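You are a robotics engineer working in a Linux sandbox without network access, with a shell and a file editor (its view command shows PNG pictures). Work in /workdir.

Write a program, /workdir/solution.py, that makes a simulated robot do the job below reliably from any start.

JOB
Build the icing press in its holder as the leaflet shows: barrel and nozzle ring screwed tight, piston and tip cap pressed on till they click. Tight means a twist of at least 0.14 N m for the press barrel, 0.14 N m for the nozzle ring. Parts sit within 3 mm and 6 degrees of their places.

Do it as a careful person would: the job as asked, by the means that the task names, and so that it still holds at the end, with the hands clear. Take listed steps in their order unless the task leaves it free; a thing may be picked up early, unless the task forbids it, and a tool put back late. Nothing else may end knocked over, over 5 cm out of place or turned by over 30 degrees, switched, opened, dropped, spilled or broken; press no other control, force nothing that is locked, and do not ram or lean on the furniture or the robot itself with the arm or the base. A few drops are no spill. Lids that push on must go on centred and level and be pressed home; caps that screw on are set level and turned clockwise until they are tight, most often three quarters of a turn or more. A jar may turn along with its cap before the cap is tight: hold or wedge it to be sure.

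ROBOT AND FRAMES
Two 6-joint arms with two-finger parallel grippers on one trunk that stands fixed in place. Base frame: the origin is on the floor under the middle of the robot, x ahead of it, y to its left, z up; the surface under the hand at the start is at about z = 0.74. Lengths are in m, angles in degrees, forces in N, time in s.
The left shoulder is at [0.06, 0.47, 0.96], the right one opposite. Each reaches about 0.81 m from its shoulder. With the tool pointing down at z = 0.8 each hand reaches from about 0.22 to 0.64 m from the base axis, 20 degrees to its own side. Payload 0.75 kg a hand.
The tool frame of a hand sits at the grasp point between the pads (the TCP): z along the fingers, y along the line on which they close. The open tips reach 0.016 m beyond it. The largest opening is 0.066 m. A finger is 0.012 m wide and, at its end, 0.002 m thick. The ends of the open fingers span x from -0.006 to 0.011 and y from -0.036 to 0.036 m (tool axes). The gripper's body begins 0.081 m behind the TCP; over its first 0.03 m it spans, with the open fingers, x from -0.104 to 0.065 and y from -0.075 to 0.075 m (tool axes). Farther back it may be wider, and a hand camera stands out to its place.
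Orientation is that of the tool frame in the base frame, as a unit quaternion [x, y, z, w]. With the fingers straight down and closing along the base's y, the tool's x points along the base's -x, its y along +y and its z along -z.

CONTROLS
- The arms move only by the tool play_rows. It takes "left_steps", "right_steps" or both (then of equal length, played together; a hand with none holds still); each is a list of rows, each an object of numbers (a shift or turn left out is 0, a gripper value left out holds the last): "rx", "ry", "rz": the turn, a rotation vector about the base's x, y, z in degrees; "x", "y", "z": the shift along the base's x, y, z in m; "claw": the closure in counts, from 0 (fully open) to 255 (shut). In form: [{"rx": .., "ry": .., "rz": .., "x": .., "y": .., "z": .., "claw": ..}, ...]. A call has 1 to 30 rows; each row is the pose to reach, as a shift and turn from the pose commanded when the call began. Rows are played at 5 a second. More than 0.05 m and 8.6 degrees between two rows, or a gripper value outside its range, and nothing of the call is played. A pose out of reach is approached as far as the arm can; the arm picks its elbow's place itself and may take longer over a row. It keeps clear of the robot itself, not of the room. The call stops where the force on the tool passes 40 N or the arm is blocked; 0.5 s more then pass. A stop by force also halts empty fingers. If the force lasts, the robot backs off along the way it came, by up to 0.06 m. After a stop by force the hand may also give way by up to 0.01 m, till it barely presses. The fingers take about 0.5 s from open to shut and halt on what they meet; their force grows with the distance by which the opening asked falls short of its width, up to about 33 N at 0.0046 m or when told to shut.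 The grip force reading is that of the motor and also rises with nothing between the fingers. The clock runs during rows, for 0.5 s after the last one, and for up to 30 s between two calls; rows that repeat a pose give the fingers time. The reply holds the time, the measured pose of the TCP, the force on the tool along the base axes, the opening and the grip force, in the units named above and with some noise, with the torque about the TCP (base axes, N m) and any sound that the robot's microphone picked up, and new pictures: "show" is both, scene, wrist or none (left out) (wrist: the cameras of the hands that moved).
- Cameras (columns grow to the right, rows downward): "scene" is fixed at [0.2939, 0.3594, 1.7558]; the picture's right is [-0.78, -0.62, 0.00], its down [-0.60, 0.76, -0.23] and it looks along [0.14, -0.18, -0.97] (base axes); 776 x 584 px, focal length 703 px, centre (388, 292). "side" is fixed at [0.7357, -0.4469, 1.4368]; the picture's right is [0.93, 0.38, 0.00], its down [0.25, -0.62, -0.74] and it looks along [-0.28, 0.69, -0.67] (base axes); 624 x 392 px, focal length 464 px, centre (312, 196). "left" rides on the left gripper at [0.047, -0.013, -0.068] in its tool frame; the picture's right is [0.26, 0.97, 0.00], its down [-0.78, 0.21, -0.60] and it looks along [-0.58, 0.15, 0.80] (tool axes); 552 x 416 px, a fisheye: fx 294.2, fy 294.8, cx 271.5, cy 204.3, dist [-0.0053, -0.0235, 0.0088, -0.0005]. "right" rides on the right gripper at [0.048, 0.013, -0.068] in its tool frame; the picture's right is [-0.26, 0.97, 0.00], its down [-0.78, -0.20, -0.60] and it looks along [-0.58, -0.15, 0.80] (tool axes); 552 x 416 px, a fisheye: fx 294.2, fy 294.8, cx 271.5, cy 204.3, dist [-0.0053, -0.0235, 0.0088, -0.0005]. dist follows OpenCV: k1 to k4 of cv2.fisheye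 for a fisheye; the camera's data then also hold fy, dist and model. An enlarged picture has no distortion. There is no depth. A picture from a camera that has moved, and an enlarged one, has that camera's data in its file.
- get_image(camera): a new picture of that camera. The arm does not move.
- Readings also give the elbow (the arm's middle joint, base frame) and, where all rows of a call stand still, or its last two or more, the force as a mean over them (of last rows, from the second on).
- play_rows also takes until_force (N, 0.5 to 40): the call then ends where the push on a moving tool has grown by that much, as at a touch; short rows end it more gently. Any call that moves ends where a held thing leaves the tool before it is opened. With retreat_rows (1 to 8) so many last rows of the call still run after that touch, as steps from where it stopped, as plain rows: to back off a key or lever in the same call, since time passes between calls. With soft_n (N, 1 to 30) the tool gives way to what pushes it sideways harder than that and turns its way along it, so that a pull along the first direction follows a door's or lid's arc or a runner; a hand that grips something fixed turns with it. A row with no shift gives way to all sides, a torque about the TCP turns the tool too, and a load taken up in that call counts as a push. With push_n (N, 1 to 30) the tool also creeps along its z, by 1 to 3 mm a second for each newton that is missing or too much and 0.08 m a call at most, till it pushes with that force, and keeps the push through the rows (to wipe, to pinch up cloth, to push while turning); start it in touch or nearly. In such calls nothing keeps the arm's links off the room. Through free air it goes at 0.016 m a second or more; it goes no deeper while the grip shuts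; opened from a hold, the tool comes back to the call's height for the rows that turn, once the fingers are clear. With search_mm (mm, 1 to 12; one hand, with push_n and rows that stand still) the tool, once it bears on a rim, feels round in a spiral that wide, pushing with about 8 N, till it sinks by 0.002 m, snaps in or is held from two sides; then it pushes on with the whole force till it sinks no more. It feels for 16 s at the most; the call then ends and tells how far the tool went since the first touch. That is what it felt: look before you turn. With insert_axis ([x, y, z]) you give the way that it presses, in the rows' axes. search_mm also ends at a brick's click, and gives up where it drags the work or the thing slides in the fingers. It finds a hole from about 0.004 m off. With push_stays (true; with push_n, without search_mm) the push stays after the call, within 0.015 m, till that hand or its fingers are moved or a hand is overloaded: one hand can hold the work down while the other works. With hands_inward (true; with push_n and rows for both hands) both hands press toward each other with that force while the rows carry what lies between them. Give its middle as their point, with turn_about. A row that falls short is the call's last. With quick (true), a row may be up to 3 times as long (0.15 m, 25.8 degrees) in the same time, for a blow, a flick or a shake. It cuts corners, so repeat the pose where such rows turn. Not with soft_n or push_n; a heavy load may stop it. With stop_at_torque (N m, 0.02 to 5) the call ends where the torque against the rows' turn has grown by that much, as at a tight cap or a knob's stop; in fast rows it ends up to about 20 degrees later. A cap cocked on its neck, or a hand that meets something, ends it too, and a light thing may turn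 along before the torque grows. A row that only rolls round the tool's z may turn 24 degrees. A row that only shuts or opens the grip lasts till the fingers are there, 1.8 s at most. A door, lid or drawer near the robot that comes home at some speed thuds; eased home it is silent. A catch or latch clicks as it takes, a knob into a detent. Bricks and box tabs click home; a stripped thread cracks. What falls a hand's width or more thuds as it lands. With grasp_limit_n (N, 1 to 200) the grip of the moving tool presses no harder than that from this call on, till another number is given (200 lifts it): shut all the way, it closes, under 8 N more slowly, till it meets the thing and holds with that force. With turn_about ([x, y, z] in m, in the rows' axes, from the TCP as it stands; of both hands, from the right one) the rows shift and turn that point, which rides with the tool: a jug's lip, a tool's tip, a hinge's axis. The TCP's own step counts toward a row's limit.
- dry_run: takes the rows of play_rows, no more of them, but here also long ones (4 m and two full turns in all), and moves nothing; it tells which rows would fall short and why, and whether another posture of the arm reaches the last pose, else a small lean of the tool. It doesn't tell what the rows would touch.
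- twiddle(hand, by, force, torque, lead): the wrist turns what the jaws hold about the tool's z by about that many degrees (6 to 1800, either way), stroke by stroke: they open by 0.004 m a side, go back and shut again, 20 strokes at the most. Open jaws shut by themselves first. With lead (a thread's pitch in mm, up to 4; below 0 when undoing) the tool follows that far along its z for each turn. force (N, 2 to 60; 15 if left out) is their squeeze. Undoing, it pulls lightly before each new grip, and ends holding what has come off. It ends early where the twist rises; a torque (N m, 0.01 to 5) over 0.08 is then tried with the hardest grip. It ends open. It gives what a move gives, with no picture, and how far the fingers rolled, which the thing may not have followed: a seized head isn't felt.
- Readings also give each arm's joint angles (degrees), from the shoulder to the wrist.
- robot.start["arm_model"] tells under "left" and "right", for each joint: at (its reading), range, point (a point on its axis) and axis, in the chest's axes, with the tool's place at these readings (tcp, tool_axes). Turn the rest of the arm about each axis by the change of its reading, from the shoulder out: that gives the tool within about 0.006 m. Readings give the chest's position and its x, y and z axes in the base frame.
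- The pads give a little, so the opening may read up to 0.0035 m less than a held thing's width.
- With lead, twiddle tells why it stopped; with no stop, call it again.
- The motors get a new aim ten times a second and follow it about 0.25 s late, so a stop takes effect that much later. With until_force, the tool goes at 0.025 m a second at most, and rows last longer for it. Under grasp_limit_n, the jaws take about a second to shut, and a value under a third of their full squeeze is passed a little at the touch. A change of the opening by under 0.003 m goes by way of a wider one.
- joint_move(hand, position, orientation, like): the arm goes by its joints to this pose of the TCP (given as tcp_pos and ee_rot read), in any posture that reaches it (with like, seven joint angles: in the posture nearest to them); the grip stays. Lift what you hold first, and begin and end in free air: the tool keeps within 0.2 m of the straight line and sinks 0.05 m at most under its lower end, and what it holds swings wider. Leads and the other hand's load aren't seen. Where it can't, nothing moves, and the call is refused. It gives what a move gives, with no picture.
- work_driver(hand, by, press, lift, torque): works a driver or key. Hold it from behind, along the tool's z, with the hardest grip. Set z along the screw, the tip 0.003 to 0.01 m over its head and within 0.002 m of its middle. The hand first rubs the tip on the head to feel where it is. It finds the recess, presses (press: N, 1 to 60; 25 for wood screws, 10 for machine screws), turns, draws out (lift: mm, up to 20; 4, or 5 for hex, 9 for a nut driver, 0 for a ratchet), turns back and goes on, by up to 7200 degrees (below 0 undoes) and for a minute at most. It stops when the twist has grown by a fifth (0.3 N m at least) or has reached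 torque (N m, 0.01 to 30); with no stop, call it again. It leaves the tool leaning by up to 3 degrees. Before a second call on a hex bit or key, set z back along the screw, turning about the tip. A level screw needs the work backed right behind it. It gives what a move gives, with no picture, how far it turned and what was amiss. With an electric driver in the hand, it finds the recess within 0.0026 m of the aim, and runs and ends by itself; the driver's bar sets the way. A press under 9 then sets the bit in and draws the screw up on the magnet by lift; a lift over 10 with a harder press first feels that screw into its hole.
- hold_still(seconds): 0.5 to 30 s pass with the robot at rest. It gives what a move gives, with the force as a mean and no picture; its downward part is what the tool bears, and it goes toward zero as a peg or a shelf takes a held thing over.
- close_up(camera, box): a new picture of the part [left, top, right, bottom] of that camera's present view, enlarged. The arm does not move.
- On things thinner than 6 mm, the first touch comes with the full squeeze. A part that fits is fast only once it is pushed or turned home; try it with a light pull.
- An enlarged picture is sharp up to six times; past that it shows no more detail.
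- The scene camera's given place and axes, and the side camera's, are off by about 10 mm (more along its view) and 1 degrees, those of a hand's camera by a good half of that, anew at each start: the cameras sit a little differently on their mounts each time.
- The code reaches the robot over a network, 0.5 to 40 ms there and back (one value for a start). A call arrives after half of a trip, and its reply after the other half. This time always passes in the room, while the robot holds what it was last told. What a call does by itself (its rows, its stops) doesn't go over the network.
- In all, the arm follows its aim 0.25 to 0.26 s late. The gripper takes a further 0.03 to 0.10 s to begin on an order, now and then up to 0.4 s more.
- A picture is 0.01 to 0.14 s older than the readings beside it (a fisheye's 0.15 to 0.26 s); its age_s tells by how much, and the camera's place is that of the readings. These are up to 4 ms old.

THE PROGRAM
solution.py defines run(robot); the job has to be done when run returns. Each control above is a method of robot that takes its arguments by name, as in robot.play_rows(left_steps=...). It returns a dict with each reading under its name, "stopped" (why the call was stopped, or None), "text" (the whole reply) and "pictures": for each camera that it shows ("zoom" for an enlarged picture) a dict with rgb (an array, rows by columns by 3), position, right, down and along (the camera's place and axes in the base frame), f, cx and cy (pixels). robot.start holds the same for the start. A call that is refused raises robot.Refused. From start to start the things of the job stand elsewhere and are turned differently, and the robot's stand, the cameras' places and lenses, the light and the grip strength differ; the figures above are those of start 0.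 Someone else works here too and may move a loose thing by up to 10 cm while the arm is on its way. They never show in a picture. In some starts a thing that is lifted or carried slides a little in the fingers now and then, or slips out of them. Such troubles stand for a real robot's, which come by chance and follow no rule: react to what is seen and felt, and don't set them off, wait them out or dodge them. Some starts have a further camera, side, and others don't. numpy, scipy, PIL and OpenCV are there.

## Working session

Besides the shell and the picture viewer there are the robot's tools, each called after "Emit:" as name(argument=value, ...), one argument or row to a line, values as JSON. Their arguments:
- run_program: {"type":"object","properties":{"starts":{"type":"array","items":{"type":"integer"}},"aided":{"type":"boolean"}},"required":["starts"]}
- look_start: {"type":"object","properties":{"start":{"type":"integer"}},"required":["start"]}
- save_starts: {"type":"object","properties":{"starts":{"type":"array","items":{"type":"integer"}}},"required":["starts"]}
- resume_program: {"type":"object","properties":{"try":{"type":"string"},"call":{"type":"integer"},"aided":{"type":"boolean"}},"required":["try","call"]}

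Start 0 reads:
time_s: 0.0
left_tcp_pos: [0.3578, 0.3208, 1.0259]
left_ee_rot: [0.002, 1.0, 0.004, -0.009]
left_ft_force: [-0.8, 0.1, -0.5]
left_ft_torque: [-0.01, -0.04, 0.03]
left_gripper_width: 0.066
left_grasp_force: 0.0
left_joint angles: [26.6, -3.8, 0.0, 101.0, 0.0, 83.9, 26.4]
left_elbow: [0.0959, 0.452, 1.2629]
right_tcp_pos: [0.3465, -0.0629, 1.0196]
right_ee_rot: [-0.004, 1.0, -0.009, -0.008]
right_ft_force: [0.3, -0.6, 0.6]
right_ft_torque: [0.03, -0.02, -0.01]
right_gripper_width: 0.066
right_grasp_force: 0.2
right_joint angles: [54.8, 30.7, 0.0, 53.2, 0.1, 97.5, 54.4]
right_elbow: [0.1782, -0.3031, 1.1879]
chest position: [0.0, 0.0001, 0.96]
chest axes: [[1.0, -0.0002, 0.0], [0.0002, 1.0, 0.0], [0.0, 0.0, 1.0]]
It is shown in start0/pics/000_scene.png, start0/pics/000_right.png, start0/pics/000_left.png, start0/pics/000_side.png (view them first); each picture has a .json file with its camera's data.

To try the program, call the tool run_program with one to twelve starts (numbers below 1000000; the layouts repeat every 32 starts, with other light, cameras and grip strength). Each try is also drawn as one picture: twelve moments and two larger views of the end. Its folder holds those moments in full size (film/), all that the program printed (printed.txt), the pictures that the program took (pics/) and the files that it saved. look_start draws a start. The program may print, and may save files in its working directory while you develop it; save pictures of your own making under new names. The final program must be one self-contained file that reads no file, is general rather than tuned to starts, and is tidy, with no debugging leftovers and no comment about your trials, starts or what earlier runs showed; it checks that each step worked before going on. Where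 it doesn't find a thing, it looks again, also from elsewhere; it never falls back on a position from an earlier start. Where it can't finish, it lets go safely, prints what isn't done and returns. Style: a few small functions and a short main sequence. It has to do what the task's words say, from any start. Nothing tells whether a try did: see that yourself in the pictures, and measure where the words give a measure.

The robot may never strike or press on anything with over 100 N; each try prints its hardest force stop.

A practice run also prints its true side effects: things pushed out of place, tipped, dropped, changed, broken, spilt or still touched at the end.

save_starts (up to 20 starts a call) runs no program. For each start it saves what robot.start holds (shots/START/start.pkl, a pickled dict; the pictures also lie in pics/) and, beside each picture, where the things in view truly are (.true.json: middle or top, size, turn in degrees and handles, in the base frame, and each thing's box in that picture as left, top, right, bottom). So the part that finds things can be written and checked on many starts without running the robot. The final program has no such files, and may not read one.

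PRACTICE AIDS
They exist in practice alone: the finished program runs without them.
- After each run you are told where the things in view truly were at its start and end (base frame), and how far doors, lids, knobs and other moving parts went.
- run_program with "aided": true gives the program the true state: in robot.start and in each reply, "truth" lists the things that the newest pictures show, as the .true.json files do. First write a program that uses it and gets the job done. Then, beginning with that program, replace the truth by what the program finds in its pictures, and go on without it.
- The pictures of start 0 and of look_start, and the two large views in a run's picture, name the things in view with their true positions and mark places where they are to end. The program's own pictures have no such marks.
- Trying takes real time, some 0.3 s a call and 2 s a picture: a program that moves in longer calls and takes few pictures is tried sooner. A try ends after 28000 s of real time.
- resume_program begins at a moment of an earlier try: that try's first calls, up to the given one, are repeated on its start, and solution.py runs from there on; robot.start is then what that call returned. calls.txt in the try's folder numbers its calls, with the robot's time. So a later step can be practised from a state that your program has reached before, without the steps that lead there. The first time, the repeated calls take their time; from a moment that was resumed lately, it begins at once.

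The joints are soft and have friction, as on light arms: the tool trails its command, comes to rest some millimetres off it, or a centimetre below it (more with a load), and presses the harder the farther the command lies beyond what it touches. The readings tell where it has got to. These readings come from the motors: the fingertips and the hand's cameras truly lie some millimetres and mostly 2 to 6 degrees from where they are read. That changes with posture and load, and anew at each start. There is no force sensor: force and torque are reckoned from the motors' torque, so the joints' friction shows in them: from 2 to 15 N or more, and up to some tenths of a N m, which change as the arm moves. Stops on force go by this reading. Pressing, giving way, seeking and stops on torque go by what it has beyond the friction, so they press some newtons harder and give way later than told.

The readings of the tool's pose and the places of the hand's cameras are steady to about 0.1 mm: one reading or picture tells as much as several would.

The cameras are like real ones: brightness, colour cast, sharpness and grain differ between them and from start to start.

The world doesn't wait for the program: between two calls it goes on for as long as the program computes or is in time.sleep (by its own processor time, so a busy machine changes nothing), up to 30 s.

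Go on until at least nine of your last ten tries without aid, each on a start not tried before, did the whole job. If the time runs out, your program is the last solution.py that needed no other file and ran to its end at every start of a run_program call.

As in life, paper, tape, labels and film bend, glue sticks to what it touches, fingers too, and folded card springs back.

```bash
cd /workdir; ls -laR . | head -60; for f in start0/pics/*.json; do echo $f; cat $f; echo; done; nproc; free -g; python3 -V; pip list 2>/dev/null
```

```text
.:
total 16
drwxr-xr-x  4 agent agent 4096 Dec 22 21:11 .
drwxr-xr-x 22 root  root  4096 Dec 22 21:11 ..
drwxr-xr-x  2 agent agent 4096 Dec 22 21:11 pics
drwxr-xr-x  3 agent agent 4096 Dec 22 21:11 start0

./pics:
total 8
drwxr-xr-x 2 agent agent 4096 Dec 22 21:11 .
drwxr-xr-x 4 agent agent 4096 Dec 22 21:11 ..

./start0:
total 12
drwxr-xr-x 3 agent agent 4096 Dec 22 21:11 .
drwxr-xr-x 4 agent agent 4096 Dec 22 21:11 ..
drwxr-xr-x 2 agent agent 4096 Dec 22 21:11 pics

./start0/pics:
total 1548
drwxr-xr-x 2 agent agent   4096 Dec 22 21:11 .
drwxr-xr-x 3 agent agent   4096 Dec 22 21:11 ..
-rw-r--r-- 1 agent agent    276 Jan  1  1970 000_left.json
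-rw-r--r-- 1 agent agent 318791 Jan  1  1970 000_left.png
-rw-r--r-- 1 agent agent    279 Jan  1  1970 000_right.json
-rw-r--r-- 1 agent agent 303256 Jan  1  1970 000_right.png
-rw-r--r-- 1 agent agent    198 Jan  1  1970 000_scene.json
-rw-r--r-- 1 agent agent 565712 Jan  1  1970 000_scene.png
-rw-r--r-- 1 agent agent    197 Jan  1  1970 000_side.json
-rw-r--r-- 1 agent agent 362388 Jan  1  1970 000_side.png
start0/pics/000_left.json
{"position": [0.3113, 0.3077, 1.0949], "right": [-0.2518, 0.9677, 0.0143], "down": [0.7875, 0.1963, 0.5842], "along": [0.5625, 0.1584, -0.8116], "f": 294.2, "cx": 271.5, "cy": 204.3, "fy": 294.8, "dist": [-0.0053, -0.0235, 0.0088, -0.0005], "model": "fisheye", "age_s": 0.183}
start0/pics/000_right.json
{"position": [0.3004, -0.0493, 1.0877], "right": [0.2493, 0.9682, -0.0209], "down": [0.7862, -0.1897, 0.5881], "along": [0.5655, -0.1631, -0.8085], "f": 294.2, "cx": 271.5, "cy": 204.3, "fy": 294.8, "dist": [-0.0053, -0.0235, 0.0088, -0.0005], "model": "fisheye", "age_s": 0.223}
start0/pics/000_scene.json
{"position": [0.2939, 0.3594, 1.7558], "right": [-0.784, -0.6207, 0.0], "down": [-0.6045, 0.7636, -0.2269], "along": [0.1408, -0.1779, -0.9739], "f": 703.4, "cx": 388.0, "cy": 292.0, "age_s": 0.023}
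start0/pics/000_side.json
{"position": [0.7357, -0.4469, 1.4368], "right": [0.9251, 0.3798, 0.0], "down": [0.2534, -0.6171, -0.745], "along": [-0.2829, 0.6892, -0.6671], "f": 463.7, "cx": 312.0, "cy": 196.0, "age_s": 0.052}
2
               total        used        free      shared  buff/cache   available
Mem:               3           0           3           0           0           3
Swap:              0           0           0
Python 3.13.15
```

View /workdir/start0/pics/000_scene.png

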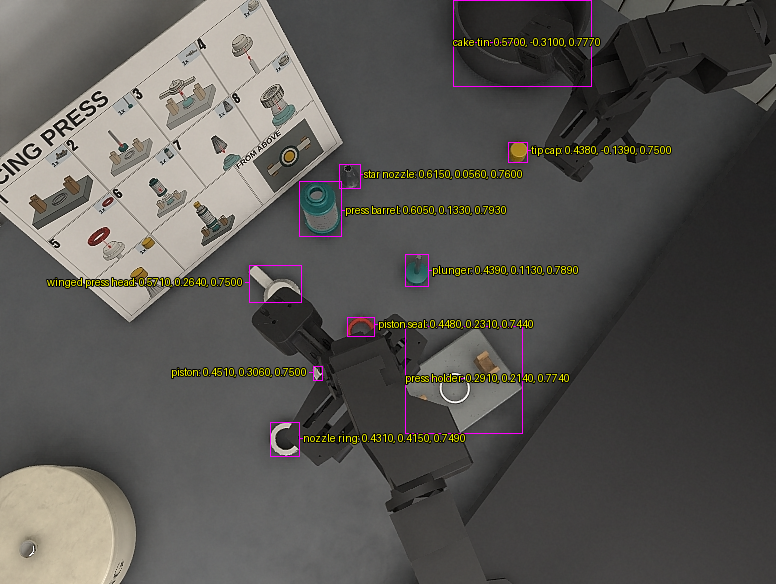

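View /workdir/start0/pics/000_right.png

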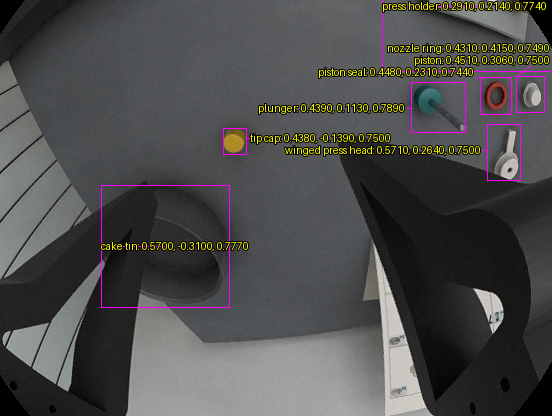

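View /workdir/start0/pics/000_left.png

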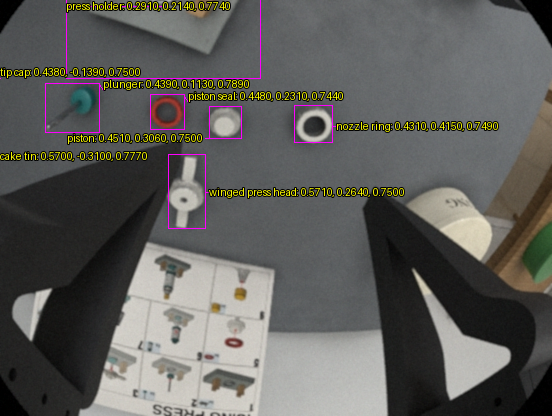

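View /workdir/start0/pics/000_side.png

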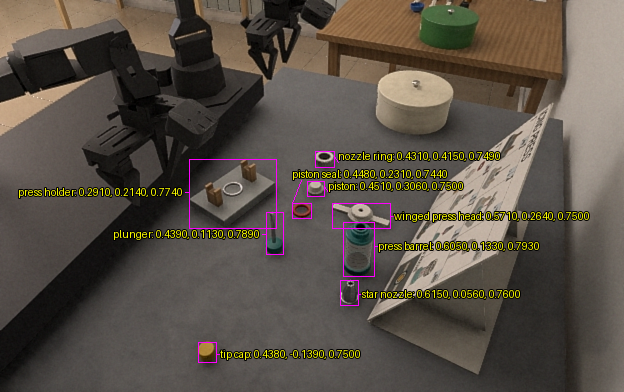

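Emit:
save_starts(
  starts=[0,1,2,3,4,5,6,7,8,9,10,11,12,13,14,15],
)

```text
shots/0: start.pkl, pics/000_scene.true.json, pics/000_right.true.json, pics/000_left.true.json, pics/000_side.true.json
shots/1: start.pkl, pics/000_scene.true.json, pics/000_right.true.json, pics/000_left.true.json, pics/000_side.true.json
shots/2: start.pkl, pics/000_scene.true.json, pics/000_right.true.json, pics/000_left.true.json, pics/000_side.true.json
shots/3: start.pkl, pics/000_scene.true.json, pics/000_right.true.json, pics/000_left.true.json, pics/000_side.true.json
shots/4: start.pkl, pics/000_scene.true.json, pics/000_right.true.json, pics/000_left.true.json, pics/000_side.true.json
shots/5: start.pkl, pics/000_scene.true.json, pics/000_right.true.json, pics/000_left.true.json, pics/000_side.true.json
shots/6: start.pkl, pics/000_scene.true.json, pics/000_right.true.json, pics/000_left.true.json, pics/000_side.true.json
shots/7: start.pkl, pics/000_scene.true.json, pics/000_right.true.json, pics/000_left.true.json, pics/000_side.true.json
shots/8: start.pkl, pics/000_scene.true.json, pics/000_right.true.json, pics/000_left.true.json, pics/000_side.true.json
shots/9: start.pkl, pics/000_scene.true.json, pics/000_right.true.json, pics/000_left.true.json, pics/000_side.true.json
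shots/10: start.pkl, pics/000_scene.true.json, pics/000_right.true.json, pics/000_left.true.json, pics/000_side.true.json
shots/11: start.pkl, pics/000_scene.true.json, pics/000_right.true.json, pics/000_left.true.json, pics/000_side.true.json
shots/12: start.pkl, pics/000_scene.true.json, pics/000_right.true.json, pics/000_left.true.json, pics/000_side.true.json
shots/13: start.pkl, pics/000_scene.true.json, pics/000_right.true.json, pics/000_left.true.json, pics/000_side.true.json
shots/14: start.pkl, pics/000_scene.true.json, pics/000_right.true.json, pics/000_left.true.json, pics/000_side.true.json
shots/15: start.pkl, pics/000_scene.true.json, pics/000_right.true.json, pics/000_left.true.json, pics/000_side.true.json
```

```bash
cd /workdir; ls -R shots | head -40; cat shots/0/pics/*scene.true.json; python3 -c "
import pickle
d=pickle.load(open('shots/0/start.pkl','rb'))
for k,v in d.items():
    if k=='pictures':
        for c,p in v.items(): print(c,{a:(b if a!='rgb' else b.shape) for a,b in p.items()})
    else: print(k,repr(v))
"; python3 -c "import cv2,scipy,numpy,PIL;print(cv2.__version__,scipy.__version__,numpy.__version__,PIL.__version__)"; python3 -c "help('modules')" 2>/dev/null | tr -s ' ' | tr '\n' ' '; which gcc g++ cc clang
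```

```text
shots:
0
1
10
11
12
13
14
15
2
3
4
5
6
7
8
9

shots/0:
pics
start.pkl

shots/0/pics:
000_left.json
000_left.png
000_left.true.json
000_right.json
000_right.png
000_right.true.json
000_scene.json
000_scene.png
000_scene.true.json
000_side.json
000_side.png
000_side.true.json

shots/1:
pics
start.pkl

{"time_s": 0.0, "things": [{"name": "press holder", "centre": [0.291, 0.214, 0.774], "size": [0.16, 0.11, 0.068], "yaw": 74.0, "tilt": 0, "foot_top_z": [0.74, 0.808], "box": [405, 326, 522, 433]}, {"name": "plunger", "centre": [0.439, 0.113, 0.789], "size": [0.034, 0.034, 0.098], "yaw": 136.0, "tilt": 0, "foot_top_z": [0.74, 0.838], "box": [405, 254, 428, 286]}, {"name": "winged press head", "centre": [0.571, 0.264, 0.75], "size": [0.128, 0.054, 0.02], "yaw": 176.0, "tilt": 0, "foot_top_z": [0.74, 0.76], "box": [249, 265, 301, 302]}, {"name": "piston seal", "centre": [0.448, 0.231, 0.744], "size": [0.041, 0.041, 0.008], "yaw": -143.0, "tilt": 0, "foot_top_z": [0.74, 0.748], "box": [347, 317, 374, 336]}, {"name": "star nozzle", "centre": [0.615, 0.056, 0.76], "size": [0.032, 0.032, 0.04], "yaw": 154.0, "tilt": 0, "foot_top_z": [0.74, 0.78], "box": [339, 164, 360, 188]}, {"name": "piston", "centre": [0.451, 0.306, 0.75], "size": [0.039, 0.039, 0.02], "yaw": -63.0, "tilt": 0, "foot_top_z": [0.74, 0.76], "box": [313, 366, 322, 380]}, {"name": "press barrel", "centre": [0.605, 0.133, 0.793], "size": [0.054, 0.054, 0.106], "yaw": -177.0, "tilt": 0, "foot_top_z": [0.74, 0.846], "box": [299, 181, 341, 236]}, {"name": "nozzle ring", "centre": [0.431, 0.415, 0.749], "size": [0.044, 0.044, 0.018], "yaw": -131.0, "tilt": 0, "foot_top_z": [0.74, 0.758], "box": [270, 422, 299, 456]}, {"name": "tip cap", "centre": [0.438, -0.139, 0.75], "size": [0.026, 0.026, 0.02], "yaw": 109.0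, "tilt": 0, "foot_top_z": [0.74, 0.76], "box": [508, 142, 527, 162]}, {"name": "cake tin", "centre": [0.57, -0.31, 0.777], "size": [0.21, 0.207, 0.075], "yaw": -90.0, "tilt": 0, "foot_top_z": [0.74, 0.815], "box": [453, 0, 591, 86]}]}stopped None
text 'time_s: 0.0\nleft_tcp_pos: [0.3578, 0.3208, 1.0259]\nleft_ee_rot: [0.002, 1.0, 0.004, -0.009]\nleft_ft_force: [-0.8, 0.1, -0.5]\nleft_ft_torque: [-0.01, -0.04, 0.03]\nleft_gripper_width: 0.066\nleft_grasp_force: 0.0\nleft_joint angles: [26.6, -3.8, 0.0, 101.0, 0.0, 83.9, 26.4]\nleft_elbow: [0.0959, 0.452, 1.2629]\nright_tcp_pos: [0.3465, -0.0629, 1.0196]\nright_ee_rot: [-0.004, 1.0, -0.009, -0.008]\nright_ft_force: [0.3, -0.6, 0.6]\nright_ft_torque: [0.03, -0.02, -0.01]\nright_gripper_width: 0.066\nright_grasp_force: 0.2\nright_joint angles: [54.8, 30.7, 0.0, 53.2, 0.1, 97.5, 54.4]\nright_elbow: [0.1782, -0.3031, 1.1879]\nchest position: [0.0, 0.0001, 0.96]\nchest axes: [[1.0, -0.0002, 0.0], [0.0002, 1.0, 0.0], [0.0, 0.0, 1.0]]'
time_s 0.0
left_tcp_pos [0.3578, 0.3208, 1.0259]
left_ee_rot [0.002, 1.0, 0.004, -0.009]
left_ft_force [-0.8, 0.1, -0.5]
left_ft_torque [-0.01, -0.04, 0.03]
left_gripper_width 0.066
left_grasp_force 0.0
left_joint angles [26.6, -3.8, 0.0, 101.0, 0.0, 83.9, 26.4]
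left_elbow [0.0959, 0.452, 1.2629]
right_tcp_pos [0.3465, -0.0629, 1.0196]
right_ee_rot [-0.004, 1.0, -0.009, -0.008]
right_ft_force [0.3, -0.6, 0.6]
right_ft_torque [0.03, -0.02, -0.01]
right_gripper_width 0.066
right_grasp_force 0.2
right_joint angles [54.8, 30.7, 0.0, 53.2, 0.1, 97.5, 54.4]
right_elbow [0.1782, -0.3031, 1.1879]
chest position [0.0, 0.0001, 0.96]
chest axes [[1.0, -0.0002, 0.0], [0.0002, 1.0, 0.0], [0.0, 0.0, 1.0]]
scene {'position': array([0.2939, 0.3594, 1.7558]), 'right': array([-0.784 , -0.6207,  0.    ]), 'down': array([-0.6045,  0.7636, -0.2269]), 'along': array([ 0.1408, -0.1779, -0.9739]), 'f': 703.4, 'cx': 388.0, 'cy': 292.0, 'age_s': 0.023, 'rgb': (584, 776, 3)}
right {'position': array([ 0.3004, -0.0493,  1.0877]), 'right': array([ 0.2493,  0.9682, -0.0209]), 'down': array([ 0.7862, -0.1897,  0.5881]), 'along': array([ 0.5655, -0.1631, -0.8085]), 'f': 294.2, 'cx': 271.5, 'cy': 204.3, 'fy': 294.8, 'dist': array([-0.0053, -0.0235,  0.0088, -0.0005]), 'model': 'fisheye', 'age_s': 0.223, 'rgb': (416, 552, 3)}
left {'position': array([0.3113, 0.3077, 1.0949]), 'right': array([-0.2518,  0.9677,  0.0143]), 'down': array([0.7875, 0.1963, 0.5842]), 'along': array([ 0.5625,  0.1584, -0.8116]), 'f': 294.2, 'cx': 271.5, 'cy': 204.3, 'fy': 294.8, 'dist': array([-0.0053, -0.0235,  0.0088, -0.0005]), 'model': 'fisheye', 'age_s': 0.183, 'rgb': (416, 552, 3)}
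side {'position': array([ 0.7357, -0.4469,  1.4368]), 'right': array([0.9251, 0.3798, 0.    ]), 'down': array([ 0.2534, -0.6171, -0.745 ]), 'along': array([-0.2829,  0.6892, -0.6671]), 'f': 463.7, 'cx': 312.0, 'cy': 196.0, 'age_s': 0.052, 'rgb': (392, 624, 3)}
arm_model {'left': {'at': [26.58, -3.79, 0.0, 101.04, 0.03, 83.94, 26.36], 'range': [[-175.0, 175.0], [-104.0, 70.0], [0.0, 0.0], [2.0, 178.0], [-175.0, 175.0], [-105.0, 126.0], [-175.0, 175.0]], 'point': [[0.06, 0.47, -0.048], [0.06, 0.47, 0.0], [0.06, 0.47, 0.0], [0.0954, 0.4523, 0.3033], [0.2728, 0.3635, 0.278], [0.3616, 0.3191, 0.2654], [0.3596, 0.32, 0.1607]], 'axis': [[0.0, 0.0, -1.0], [0.4474, 0.8943, 0.0], [0.0, 0.0, 0.0], [0.4474, 0.8943, 0.0], [-0.8872, 0.4439, 0.1262], [0.4474, 0.8943, -0.0005], [0.0188, -0.0088, 0.9998]], 'slides': [False, False, False, False, False, False, False], 'tcp': [0.3579, 0.3209, 0.0657], 'tool_axes': [[-0.9998, 0.0028, 0.018], [0.003, 1.0, 0.0088], [-0.018, 0.0088, -0.9998]]}, 'right': {'at': [54.85, 30.71, 0.0, 53.2, 0.13, 97.47, 54.37], 'range': [[-175.0, 175.0], [-104.0, 70.0], [0.0, 0.0], [2.0, 178.0], [-175.0, 175.0], [-105.0, 126.0], [-175.0, 175.0]], 'point': [[0.06, -0.47, -0.0481], [0.06, -0.47, 0.0], [0.06, -0.47, 0.0], [0.1777, -0.3029, 0.2275], [0.2922, -0.1403, 0.2488], [0.3494, -0.059, 0.2594], [0.3478, -0.0609, 0.1547]], 'axis': [[0.0, 0.0, 1.0], [-0.8176, 0.5758, 0.0], [0.0, 0.0, 0.0], [-0.8176, 0.5758, 0.0], [0.5725, 0.813, 0.1062], [-0.8177, 0.5756, 0.0023], [-0.0156, -0.0183, -0.9997]], 'slides': [False, False, False, False, False, False, False], 'tcp': [0.3464, -0.0626, 0.0597], 'tool_axes': [[-0.9999, -0.0076, 0.015], [-0.0079, 0.9998, -0.0181], [-0.0149, -0.0183, -0.9997]]}}
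4.12.0 1.16.1 2.3.5 12.3.0
 Please wait a moment while I gather a list of all available modules...  OpenGL _stat fcntl readline PIL _statistics filecmp reprlib __future__ _string fileinput resource __hello__ _strptime fnmatch rlcompleter __phello__ _struct fractions robot_link _abc _suggestions fsspec runpy _aix_support _symtable ftplib sched _android_support _sysconfig functools scipy _apple_support _sysconfigdata__linux_x86_64-linux-gnu gc secrets _ast _testbuffer genericpath select _asyncio _testcapi getopt selectors _bisect _testclinic getpass shelve _blake2 _testclinic_limited gettext shlex _bz2 _testexternalinspection glfw shutil _codecs _testimportmultiple glob signal _codecs_cn _testinternalcapi graphlib site _codecs_hk _testlimitedcapi grp smtplib _codecs_iso2022 _testmultiphase gzip socket _codecs_jp _testsinglephase hashlib socketserver _codecs_kr _thread heapq sqlite3 _codecs_tw _threading_local hmac sre_compile _collections _tokenize html sre_constants _collections_abc _tracemalloc http sre_parse _colorize _typing idlelib ssl _compat_pickle _uuid imaplib stat _compression _warnings importlib statistics _contextvars _weakref importlib_resources string _csv _weakrefset inspect stringprep _ctypes _xxtestfuzz io struct _ctypes_test _zoneinfo ipaddress subprocess _curses abc itertools symtable _curses_panel absl json sys _datetime antigravity keyword sysconfig _dbm argparse linecache syslog _decimal array locale tabnanny _elementtree ast logging tarfile _functools asyncio lzma tempfile _gdbm atexit mailbox termios _hashlib base64 marshal test _heapq bdb math textwrap _imp binascii mimetypes this _interpchannels bisect mmap threading _interpqueues builtins modulefinder time _interpreters bz2 mujoco timeit _io cProfile multiprocessing tkinter _ios_support calendar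 netrc token _json cmath ntpath tokenize _locale cmd nturl2path tomllib _lsprof code numbers trace _lzma codecs numpy traceback _markupbase codeop opcode tracemalloc _md5 collections operator tty _multibytecodec colorsys optparse turtle _multiprocessing compileall os turtledemo _opcode concurrent pathlib types _opcode_metadata configparser pdb typing _operator contextlib pickle typing_extensions _osx_support contextvars pickletools unicodedata _pickle copy pkgutil unittest _posixshmem copyreg platform urllib _posixsubprocess csv plistlib uuid _py_abc ctypes poplib venv _pydatetime curses posix warnings _pydecimal cv2 posixpath wave _pyio dataclasses pprint weakref _pylong datetime profile webbrowser _pyrepl dbm pstats wsgiref _queue decimal pty xml _random difflib pwd xmlrpc _sha1 dis py_compile xxlimited _sha2 doctest pyclbr xxlimited_35 _sha3 email pydoc xxsubtype _signal encodings pydoc_data zipapp _sitebuiltins ensurepip pyexpat zipfile _socket enum queue zipimport _sqlite3 errno quopri zipp _sre etils random zlib _ssl faulthandler re zoneinfo  Enter any module name to get more help. Or, type "modules spam" to search for modules whose name or summary contain the string "spam".  which: no gcc in (/usr/local/sbin:/usr/local/bin:/usr/sbin:/usr/bin:/sbin:/bin)
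which: no g++ in (/usr/local/sbin:/usr/local/bin:/usr/sbin:/usr/bin:/sbin:/bin)
which: no cc in (/usr/local/sbin:/usr/local/bin:/usr/sbin:/usr/bin:/sbin:/bin)
which: no clang in (/usr/local/sbin:/usr/local/bin:/usr/sbin:/usr/bin:/sbin:/bin)
```

Emit:
save_starts(
  starts=[16,17,18,19,20,21,22,23,24,25,26,27,28,29,30,31],
)

```text
shots/16: start.pkl, pics/000_scene.true.json, pics/000_right.true.json, pics/000_left.true.json, pics/000_side.true.json
shots/17: start.pkl, pics/000_scene.true.json, pics/000_right.true.json, pics/000_left.true.json, pics/000_side.true.json
shots/18: start.pkl, pics/000_scene.true.json, pics/000_right.true.json, pics/000_left.true.json, pics/000_side.true.json
shots/19: start.pkl, pics/000_scene.true.json, pics/000_right.true.json, pics/000_left.true.json, pics/000_side.true.json
shots/20: start.pkl, pics/000_scene.true.json, pics/000_right.true.json, pics/000_left.true.json, pics/000_side.true.json
shots/21: start.pkl, pics/000_scene.true.json, pics/000_right.true.json, pics/000_left.true.json, pics/000_side.true.json
shots/22: start.pkl, pics/000_scene.true.json, pics/000_right.true.json, pics/000_left.true.json, pics/000_side.true.json
shots/23: start.pkl, pics/000_scene.true.json, pics/000_right.true.json, pics/000_left.true.json, pics/000_side.true.json
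shots/24: start.pkl, pics/000_scene.true.json, pics/000_right.true.json, pics/000_left.true.json, pics/000_side.true.json
shots/25: start.pkl, pics/000_scene.true.json, pics/000_right.true.json, pics/000_left.true.json, pics/000_side.true.json
shots/26: start.pkl, pics/000_scene.true.json, pics/000_right.true.json, pics/000_left.true.json, pics/000_side.true.json
shots/27: start.pkl, pics/000_scene.true.json, pics/000_right.true.json, pics/000_left.true.json, pics/000_side.true.json
shots/28: start.pkl, pics/000_scene.true.json, pics/000_right.true.json, pics/000_left.true.json, pics/000_side.true.json
shots/29: start.pkl, pics/000_scene.true.json, pics/000_right.true.json, pics/000_left.true.json, pics/000_side.true.json
shots/30: start.pkl, pics/000_scene.true.json, pics/000_right.true.json, pics/000_left.true.json, pics/000_side.true.json
shots/31: start.pkl, pics/000_scene.true.json, pics/000_right.true.json, pics/000_left.true.json, pics/000_side.true.json
```

```bash
cd /workdir; mkdir -p dev view; cat > dev/layouts.py <<'E'
import json,glob,pickle,numpy as np
from PIL import Image
for s in range(32):
    th={}
    for f in glob.glob(f'shots/{s}/pics/*.true.json'):
        for t in json.load(open(f))['things']: th[t['name']]=t
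    d=pickle.load(open(f'shots/{s}/start.pkl','rb'))
    print(s,list(d['pictures']),d['pictures']['scene']['position'],d['pictures']['scene']['along'],d['pictures']['scene']['f'],d['left_tcp_pos'],d['right_tcp_pos'])
    print('   ','; '.join(f"{n.split()[-1]} {t['centre'][0]:.2f},{t['centre'][1]:.2f}"+(f" y{t['yaw']:.0f}" if n in('press holder','winged press head') else '')+(f" T{t['tilt']}" if t['tilt'] else '') for n,t in sorted(th.items())))
    if s<4: print({n:(t['size'],t['foot_top_z']) for n,t in th.items()})
for k in range(2):
    ims=[Image.open(f'shots/{s}/pics/000_scene.png').resize((485,365)) for s in range(16*k,16*k+16)]
    M=Image.new('RGB',(485*4,365*4))
    for i,im in enumerate(ims): M.paste(im,(485*(i%4),365*(i//4)))
    M.save(f'view/scenes{k}.png')
E
python3 dev/layouts.py
```

```text
0 ['scene', 'right', 'left', 'side'] [0.2939 0.3594 1.7558] [ 0.1408 -0.1779 -0.9739] 703.4 [0.3578, 0.3208, 1.0259] [0.3465, -0.0629, 1.0196]
    tin 0.57,-0.31; ring 0.43,0.41; piston 0.45,0.31; seal 0.45,0.23; plunger 0.44,0.11; barrel 0.60,0.13; holder 0.29,0.21 y74; nozzle 0.61,0.06; cap 0.44,-0.14; head 0.57,0.26 y176
{'press holder': ([0.16, 0.11, 0.068], [0.74, 0.808]), 'plunger': ([0.034, 0.034, 0.098], [0.74, 0.838]), 'winged press head': ([0.128, 0.054, 0.02], [0.74, 0.76]), 'piston seal': ([0.041, 0.041, 0.008], [0.74, 0.748]), 'star nozzle': ([0.032, 0.032, 0.04], [0.74, 0.78]), 'piston': ([0.039, 0.039, 0.02], [0.74, 0.76]), 'press barrel': ([0.054, 0.054, 0.106], [0.74, 0.846]), 'nozzle ring': ([0.044, 0.044, 0.018], [0.74, 0.758]), 'tip cap': ([0.026, 0.026, 0.02], [0.74, 0.76]), 'cake tin': ([0.21, 0.207, 0.075], [0.74, 0.815])}
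1 ['scene', 'right', 'left', 'side'] [0.1129 0.2341 2.1317] [ 0.1968 -0.065  -0.9783] 802.3 [0.3455, 0.2358, 1.0753] [0.282, -0.0604, 1.0398]
    ring 0.48,0.33; piston 0.43,0.24; seal 0.64,-0.09; plunger 0.41,0.40; barrel 0.33,0.14; holder 0.47,0.04 y-89; nozzle 0.35,-0.03; cap 0.60,0.16; head 0.24,-0.08 y-146
{'press holder': ([0.16, 0.11, 0.068], [0.74, 0.808]), 'plunger': ([0.034, 0.034, 0.098], [0.74, 0.838]), 'winged press head': ([0.128, 0.054, 0.02], [0.74, 0.76]), 'piston seal': ([0.041, 0.041, 0.008], [0.74, 0.748]), 'star nozzle': ([0.032, 0.032, 0.04], [0.74, 0.78]), 'piston': ([0.039, 0.039, 0.02], [0.74, 0.76]), 'press barrel': ([0.054, 0.054, 0.106], [0.74, 0.846]), 'nozzle ring': ([0.044, 0.044, 0.018], [0.74, 0.758]), 'tip cap': ([0.026, 0.026, 0.02], [0.74, 0.76])}
2 ['scene', 'right', 'left', 'side'] [0.3735 0.0572 1.8213] [ 0.0623 -0.0097 -0.998 ] 473.1 [0.3439, 0.081, 1.0358] [0.359, -0.2133, 1.0335]
    ring 0.36,0.23; piston 0.45,0.29; seal 0.58,-0.06; plunger 0.64,0.21; barrel 0.56,0.11; holder 0.41,0.01 y116; nozzle 0.50,-0.13; cap 0.58,-0.31; head 0.25,-0.07 y119
{'press holder': ([0.16, 0.11, 0.068], [0.74, 0.808]), 'plunger': ([0.034, 0.034, 0.098], [0.74, 0.838]), 'winged press head': ([0.128, 0.054, 0.02], [0.74, 0.76]), 'piston seal': ([0.041, 0.041, 0.008], [0.74, 0.748]), 'star nozzle': ([0.032, 0.032, 0.04], [0.74, 0.78]), 'piston': ([0.039, 0.039, 0.02], [0.74, 0.76]), 'press barrel': ([0.054, 0.054, 0.106], [0.74, 0.846]), 'nozzle ring': ([0.044, 0.044, 0.018], [0.74, 0.758]), 'tip cap': ([0.026, 0.026, 0.02], [0.74, 0.76])}
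3 ['scene', 'right', 'left', 'side'] [-0.0816  0.0736  2.041 ] [ 0.3447  0.0661 -0.9364] 802.3 [0.3239, 0.1435, 1.0538] [0.3263, -0.1368, 1.0597]
    tin 0.57,-0.31; ring 0.51,0.36; piston 0.37,0.30; seal 0.53,0.07; plunger 0.45,0.55; barrel 0.56,-0.01; holder 0.39,0.16 y19; nozzle 0.55,-0.14; cap 0.43,-0.14; head 0.29,-0.01 y-31
{'press holder': ([0.16, 0.11, 0.068], [0.74, 0.808]), 'plunger': ([0.034, 0.034, 0.098], [0.74, 0.838]), 'winged press head': ([0.128, 0.054, 0.02], [0.74, 0.76]), 'piston seal': ([0.041, 0.041, 0.008], [0.74, 0.748]), 'star nozzle': ([0.032, 0.032, 0.04], [0.74, 0.78]), 'piston': ([0.039, 0.039, 0.02], [0.74, 0.76]), 'press barrel': ([0.054, 0.054, 0.106], [0.74, 0.846]), 'nozzle ring': ([0.044, 0.044, 0.018], [0.74, 0.758]), 'tip cap': ([0.026, 0.026, 0.02], [0.74, 0.76]), 'cake tin': ([0.21, 0.207, 0.075], [0.74, 0.815])}
4 ['scene', 'right', 'left', 'side'] [ 0.7678 -0.1511  2.1026] [-0.2332  0.1923 -0.9532] 802.3 [0.3238, 0.1421, 0.993] [0.3304, -0.1229, 1.03]
    ring 0.53,0.08; piston 0.34,0.12; seal 0.44,0.03; plunger 0.47,0.18; barrel 0.38,0.20; holder 0.30,-0.05 y-60; nozzle 0.54,-0.05; cap 0.45,0.10; head 0.49,-0.23 y53
5 ['scene', 'right', 'left', 'side'] [0.2587 0.2507 1.7568] [ 0.1389 -0.0735 -0.9876] 573.2 [0.3455, 0.2356, 1.0614] [0.332, -0.118, 1.0092]
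    tin 0.57,-0.31; ring 0.38,0.51; piston 0.58,0.35; seal 0.56,0.07; plunger 0.37,0.36; barrel 0.29,0.19; holder 0.52,0.21 y140; nozzle 0.58,-0.08; cap 0.38,-0.14; head 0.45,-0.04 y-174
6 ['scene', 'right', 'left', 'side'] [0.2817 0.3093 1.7236] [ 0.1463 -0.2417 -0.9593] 652.8 [0.3176, 0.1574, 1.0598] [0.2828, -0.0565, 1.0502]
    ring 0.60,0.39; piston 0.50,0.39; seal 0.54,-0.18; plunger 0.62,-0.05; barrel 0.48,0.28; holder 0.45,0.11 y78; nozzle 0.50,-0.05; cap 0.58,0.10; head 0.37,-0.11 y-129
7 ['scene', 'right', 'left', 'side'] [ 0.2208 -0.0798  1.7374] [ 0.1184  0.1384 -0.9833] 603.2 [0.3221, 0.1459, 1.0081] [0.261, -0.1254, 1.0821]
    ring 0.60,0.07; piston 0.55,0.27; seal 0.45,-0.10; plunger 0.36,-0.01; barrel 0.31,0.21; holder 0.45,0.13 y64; nozzle 0.31,0.10; cap 0.61,-0.22; head 0.41,-0.24 y172
8 ['scene', 'right', 'left', 'side'] [0.5757 0.2049 1.7987] [-0.1054 -0.1772 -0.9785] 668.8 [0.3675, 0.1996, 1.0331] [0.2642, -0.1176, 1.0774]
    ring 0.48,0.31; piston 0.35,0.23; seal 0.71,-0.18; plunger 0.46,0.38; barrel 0.54,0.22; holder 0.54,0.07 y13; nozzle 0.38,0.02; cap 0.54,-0.03; head 0.54,-0.16 y-93
9 ['scene', 'right', 'left', 'side'] [ 0.3194 -0.0576  1.7433] [ 0.2001  0.1636 -0.966 ] 399.9 [0.3326, 0.12, 0.9899] [0.3883, -0.1515, 0.9577]
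    tin 0.57,-0.41; ring 0.31,0.17; piston 0.53,0.21; seal 0.41,0.17; plunger 0.52,0.30; barrel 0.46,0.39; holder 0.52,0.04 y163; nozzle 0.58,-0.09; cap 0.46,-0.27; head 0.37,-0.12 y104
10 ['scene', 'right', 'left', 'side'] [ 0.1077 -0.0927  1.7308] [ 0.2872  0.0388 -0.9571] 656.4 [0.2759, 0.0887, 1.0791] [0.3187, -0.153, 1.0199]
    ring 0.58,0.11; piston 0.36,0.19; seal 0.52,-0.30; plunger 0.33,-0.05; barrel 0.38,-0.14; holder 0.47,0.00 y-92; nozzle 0.60,-0.04; cap 0.50,0.14; head 0.30,0.04 y12
11 ['scene', 'right', 'left', 'side'] [0.6173 0.1784 1.7183] [-0.2318 -0.2067 -0.9505] 620.3 [0.279, 0.0764, 1.0439] [0.38, -0.1721, 0.9854]
    tin 0.57,-0.51; ring 0.39,0.34; piston 0.58,0.29; seal 0.44,-0.15; plunger 0.61,0.11; barrel 0.45,-0.06; holder 0.42,0.14 y-104; nozzle 0.58,-0.06; cap 0.32,-0.04; head 0.46,-0.27 y16
12 ['scene', 'right', 'left', 'side'] [0.1518 0.2305 1.749 ] [ 0.2847 -0.0947 -0.9539] 751.7 [0.3514, 0.226, 1.0428] [0.2777, -0.0788, 1.076]
    ring 0.59,0.21; piston 0.25,0.31; seal 0.52,0.34; plunger 0.42,0.53; barrel 0.50,0.43; holder 0.39,0.13 y-12; nozzle 0.62,0.11; cap 0.62,-0.14; head 0.35,-0.13 y130
13 ['scene', 'right', 'left', 'side'] [0.0501 0.0722 2.071 ] [ 0.2731  0.0104 -0.9619] 802.3 [0.2705, 0.104, 1.0579] [0.3745, -0.1842, 1.0116]
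    tin 0.57,-0.41; ring 0.42,0.19; piston 0.59,0.04; seal 0.60,-0.11; plunger 0.57,0.39; barrel 0.59,0.18; holder 0.45,0.06 y5; nozzle 0.33,-0.17; cap 0.49,-0.10; head 0.42,-0.09 y-82
14 ['scene', 'right', 'left', 'side'] [0.0983 0.1678 1.6646] [ 0.364   0.0046 -0.9314] 693.1 [0.4096, 0.4251, 1.0089] [0.3471, -0.0508, 0.9567]
    tin 0.58,0.71; tin 0.57,-0.31; lid 0.58,0.71; ring 0.42,0.41; piston 0.61,0.20; seal 0.53,0.30; plunger 0.26,0.29; barrel 0.50,0.41; holder 0.38,0.18 y90; nozzle 0.55,-0.12; cap 0.49,0.20; head 0.41,0.02 y-21
15 ['scene', 'right', 'left', 'side'] [0.2695 0.141  1.7348] [ 0.1101  0.0977 -0.9891] 466.9 [0.4145, 0.3119, 1.0602] [0.3456, -0.0624, 0.9561]
    tin 0.57,-0.36; ring 0.60,0.31; piston 0.40,0.29; seal 0.39,0.08; plunger 0.45,-0.01; barrel 0.45,0.39; holder 0.54,0.15 y-134; nozzle 0.29,-0.04; cap 0.56,-0.07; head 0.30,0.25 y119
16 ['scene', 'right', 'left', 'side'] [ 0.419  -0.1111  1.7811] [ 0.0271  0.0659 -0.9975] 621.8 [0.328, 0.1319, 1.0371] [0.3596, -0.2126, 1.0446]
    ring 0.40,-0.10; piston 0.47,0.29; seal 0.58,-0.25; plunger 0.52,0.16; barrel 0.31,0.07; holder 0.56,0.00 y-98; nozzle 0.40,0.07; cap 0.48,-0.17; head 0.48,-0.30 y-53
17 ['scene', 'right', 'left', 'side'] [0.266  0.2845 1.7379] [ 0.1619 -0.1588 -0.9739] 670.1 [0.3163, 0.1587, 1.0342] [0.2714, -0.0986, 1.075]
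    ring 0.59,0.36; piston 0.40,0.34; seal 0.57,0.08; plunger 0.43,0.48; barrel 0.60,0.18; holder 0.43,0.14 y-177; nozzle 0.51,-0.02; cap 0.50,-0.08; head 0.33,-0.08 y-158
18 ['scene', 'right', 'left', 'side'] [0.159  0.5818 2.0458] [ 0.2359 -0.329  -0.9144] 774.8 [0.3122, 0.1675, 1.0502] [0.3338, -0.1138, 1.0254]
    tin 0.57,-0.31; ring 0.43,0.11; piston 0.29,0.44; seal 0.32,0.24; plunger 0.47,0.53; barrel 0.58,0.06; holder 0.50,0.25 y-152; nozzle 0.63,-0.15; cap 0.33,0.14; head 0.44,-0.10 y-105
19 ['scene', 'right', 'left', 'side'] [ 0.2589 -0.1164  1.7568] [ 0.1627  0.0489 -0.9855] 612.6 [0.2795, 0.0762, 1.0564] [0.3854, -0.3415, 1.0124]
    tin 0.57,-0.51; ring 0.32,0.12; piston 0.51,0.18; seal 0.36,-0.14; plunger 0.41,0.29; barrel 0.33,-0.02; holder 0.47,0.00 y-90; nozzle 0.44,-0.17; cap 0.53,-0.13; head 0.50,-0.32 y-140
20 ['scene', 'right', 'left', 'side'] [ 0.1113 -0.0844  1.7445] [ 0.3235  0.1281 -0.9375] 530.2 [0.3842, 0.2448, 1.0072] [0.2814, -0.0629, 1.0493]
    ring 0.43,0.39; piston 0.50,0.35; seal 0.35,0.31; plunger 0.38,0.10; barrel 0.57,0.36; holder 0.54,0.21 y-87; nozzle 0.62,-0.18; cap 0.54,0.06; head 0.28,0.01 y-43
21 ['scene', 'right', 'left', 'side'] [0.6055 0.2665 1.7088] [-0.2556 -0.1158 -0.9598] 528.6 [0.3511, 0.228, 1.0638] [0.2821, -0.0622, 1.0564]
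    ring 0.32,0.13; piston 0.47,0.41; seal 0.47,0.27; plunger 0.50,-0.08; barrel 0.40,0.32; holder 0.47,0.10 y-90; nozzle 0.56,0.06; cap 0.42,-0.06; head 0.35,-0.09 y-84
22 ['scene', 'right', 'left', 'side'] [0.4268 0.0606 1.7465] [-0.0461  0.0768 -0.996 ] 585.7 [0.4007, 0.2466, 0.9817] [0.3492, -0.0414, 1.0035]
    ring 0.44,0.49; piston 0.51,0.27; seal 0.40,-0.15; plunger 0.49,0.18; barrel 0.34,0.31; holder 0.46,0.05 y-93; leaflet 0.76,0.11; nozzle 0.55,-0.10; cap 0.56,0.11; head 0.33,0.16 y-75
23 ['scene', 'right', 'left', 'side'] [ 0.1468 -0.1435  1.6891] [ 0.3544  0.1647 -0.9205] 646.7 [0.4206, 0.225, 0.9817] [0.2646, -0.1154, 1.0619]
    lid 0.58,0.61; ring 0.46,0.20; piston 0.29,0.12; seal 0.26,-0.02; plunger 0.58,0.24; barrel 0.46,0.06; holder 0.58,0.10 y-89; leaflet 0.78,0.13; nozzle 0.50,-0.03; cap 0.37,0.08; head 0.45,-0.20 y-65
24 ['scene', 'right', 'left', 'side'] [0.244  0.2877 1.6669] [ 0.2212 -0.2948 -0.9296] 614.2 [0.3233, 0.1439, 1.0313] [0.3382, -0.0989, 0.9993]
    tin 0.57,-0.41; ring 0.31,0.28; piston 0.50,0.27; seal 0.57,-0.18; plunger 0.44,0.34; barrel 0.60,0.28; holder 0.45,0.10 y-128; nozzle 0.47,-0.27; cap 0.60,0.10; head 0.46,-0.15 y145
25 ['scene', 'right', 'left', 'side'] [0.2512 0.0859 1.7019] [ 0.1813  0.1093 -0.9773] 611.4 [0.3378, 0.3377, 1.0529] [0.2872, -0.0077, 1.0444]
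    ring 0.53,0.23; piston 0.45,0.11; seal 0.55,0.07; plunger 0.29,0.05; barrel 0.39,0.26; holder 0.49,0.43 y-152; nozzle 0.50,-0.09; cap 0.36,0.18; head 0.43,0.00 y-16
26 ['scene', 'right', 'left', 'side'] [ 0.4556 -0.1559  1.7509] [-0.0627  0.1861 -0.9805] 575.8 [0.3434, 0.0805, 0.9798] [0.3237, -0.1407, 1.0212]
    ring 0.42,0.25; piston 0.32,-0.00; seal 0.40,-0.35; plunger 0.54,-0.10; barrel 0.54,0.27; holder 0.53,0.05 y-139; leaflet 0.77,0.07; nozzle 0.53,-0.26; cap 0.48,-0.21; head 0.38,-0.18 y45
27 ['scene', 'right', 'left', 'side'] [0.1612 0.0578 1.7395] [ 0.2248  0.0373 -0.9737] 561.5 [0.3915, 0.3282, 1.0771] [0.3484, -0.0422, 0.9558]
    lid 0.63,0.61; ring 0.32,0.38; piston 0.36,0.29; seal 0.53,-0.20; plunger 0.57,0.08; barrel 0.60,0.28; holder 0.42,0.16 y32; nozzle 0.29,0.01; cap 0.35,-0.03; head 0.50,-0.03 y-51
28 ['scene', 'right', 'left', 'side'] [0.2324 0.5849 2.0355] [ 0.1604 -0.2708 -0.9492] 802.3 [0.3071, 0.3351, 1.0684] [0.2858, 0.017, 0.9556]
    ring 0.53,0.35; piston 0.37,0.56; seal 0.40,0.26; plunger 0.50,0.43; barrel 0.33,0.35; holder 0.52,0.17 y-106; nozzle 0.42,0.35; cap 0.33,0.06; head 0.44,-0.05 y-102
29 ['scene', 'right', 'left', 'side'] [0.6505 0.0618 1.8033] [-0.2506  0.0358 -0.9674] 642.5 [0.327, 0.1358, 1.0527] [0.3693, -0.1944, 1.0317]
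    tin 0.57,-0.41; ring 0.55,0.30; piston 0.33,0.30; seal 0.45,-0.12; plunger 0.50,0.43; barrel 0.59,0.15; holder 0.37,0.10 y24; nozzle 0.42,-0.04; cap 0.53,-0.23; head 0.66,-0.17 y69
30 ['scene', 'right', 'left', 'side'] [0.3372 0.3601 2.0673] [-0.0069 -0.2032 -0.9791] 802.3 [0.3566, 0.2183, 1.0431] [0.3412, -0.0861, 0.9823]
    ring 0.47,0.40; piston 0.36,0.26; seal 0.57,0.09; plunger 0.28,0.33; barrel 0.48,0.28; holder 0.41,0.11 y21; leaflet 0.73,0.13; nozzle 0.46,-0.17; cap 0.54,0.03; head 0.26,-0.08 y91
31 ['scene', 'right', 'left', 'side'] [0.2506 0.1258 1.7439] [ 0.1491 -0.0821 -0.9854] 667.2 [0.3305, 0.1259, 0.9907] [0.3215, -0.1459, 0.997]
    ring 0.33,0.33; piston 0.57,0.25; seal 0.60,0.10; plunger 0.47,0.22; barrel 0.31,-0.07; holder 0.50,0.08 y-89; nozzle 0.38,0.01; cap 0.59,-0.15; head 0.34,0.11 y-133
```

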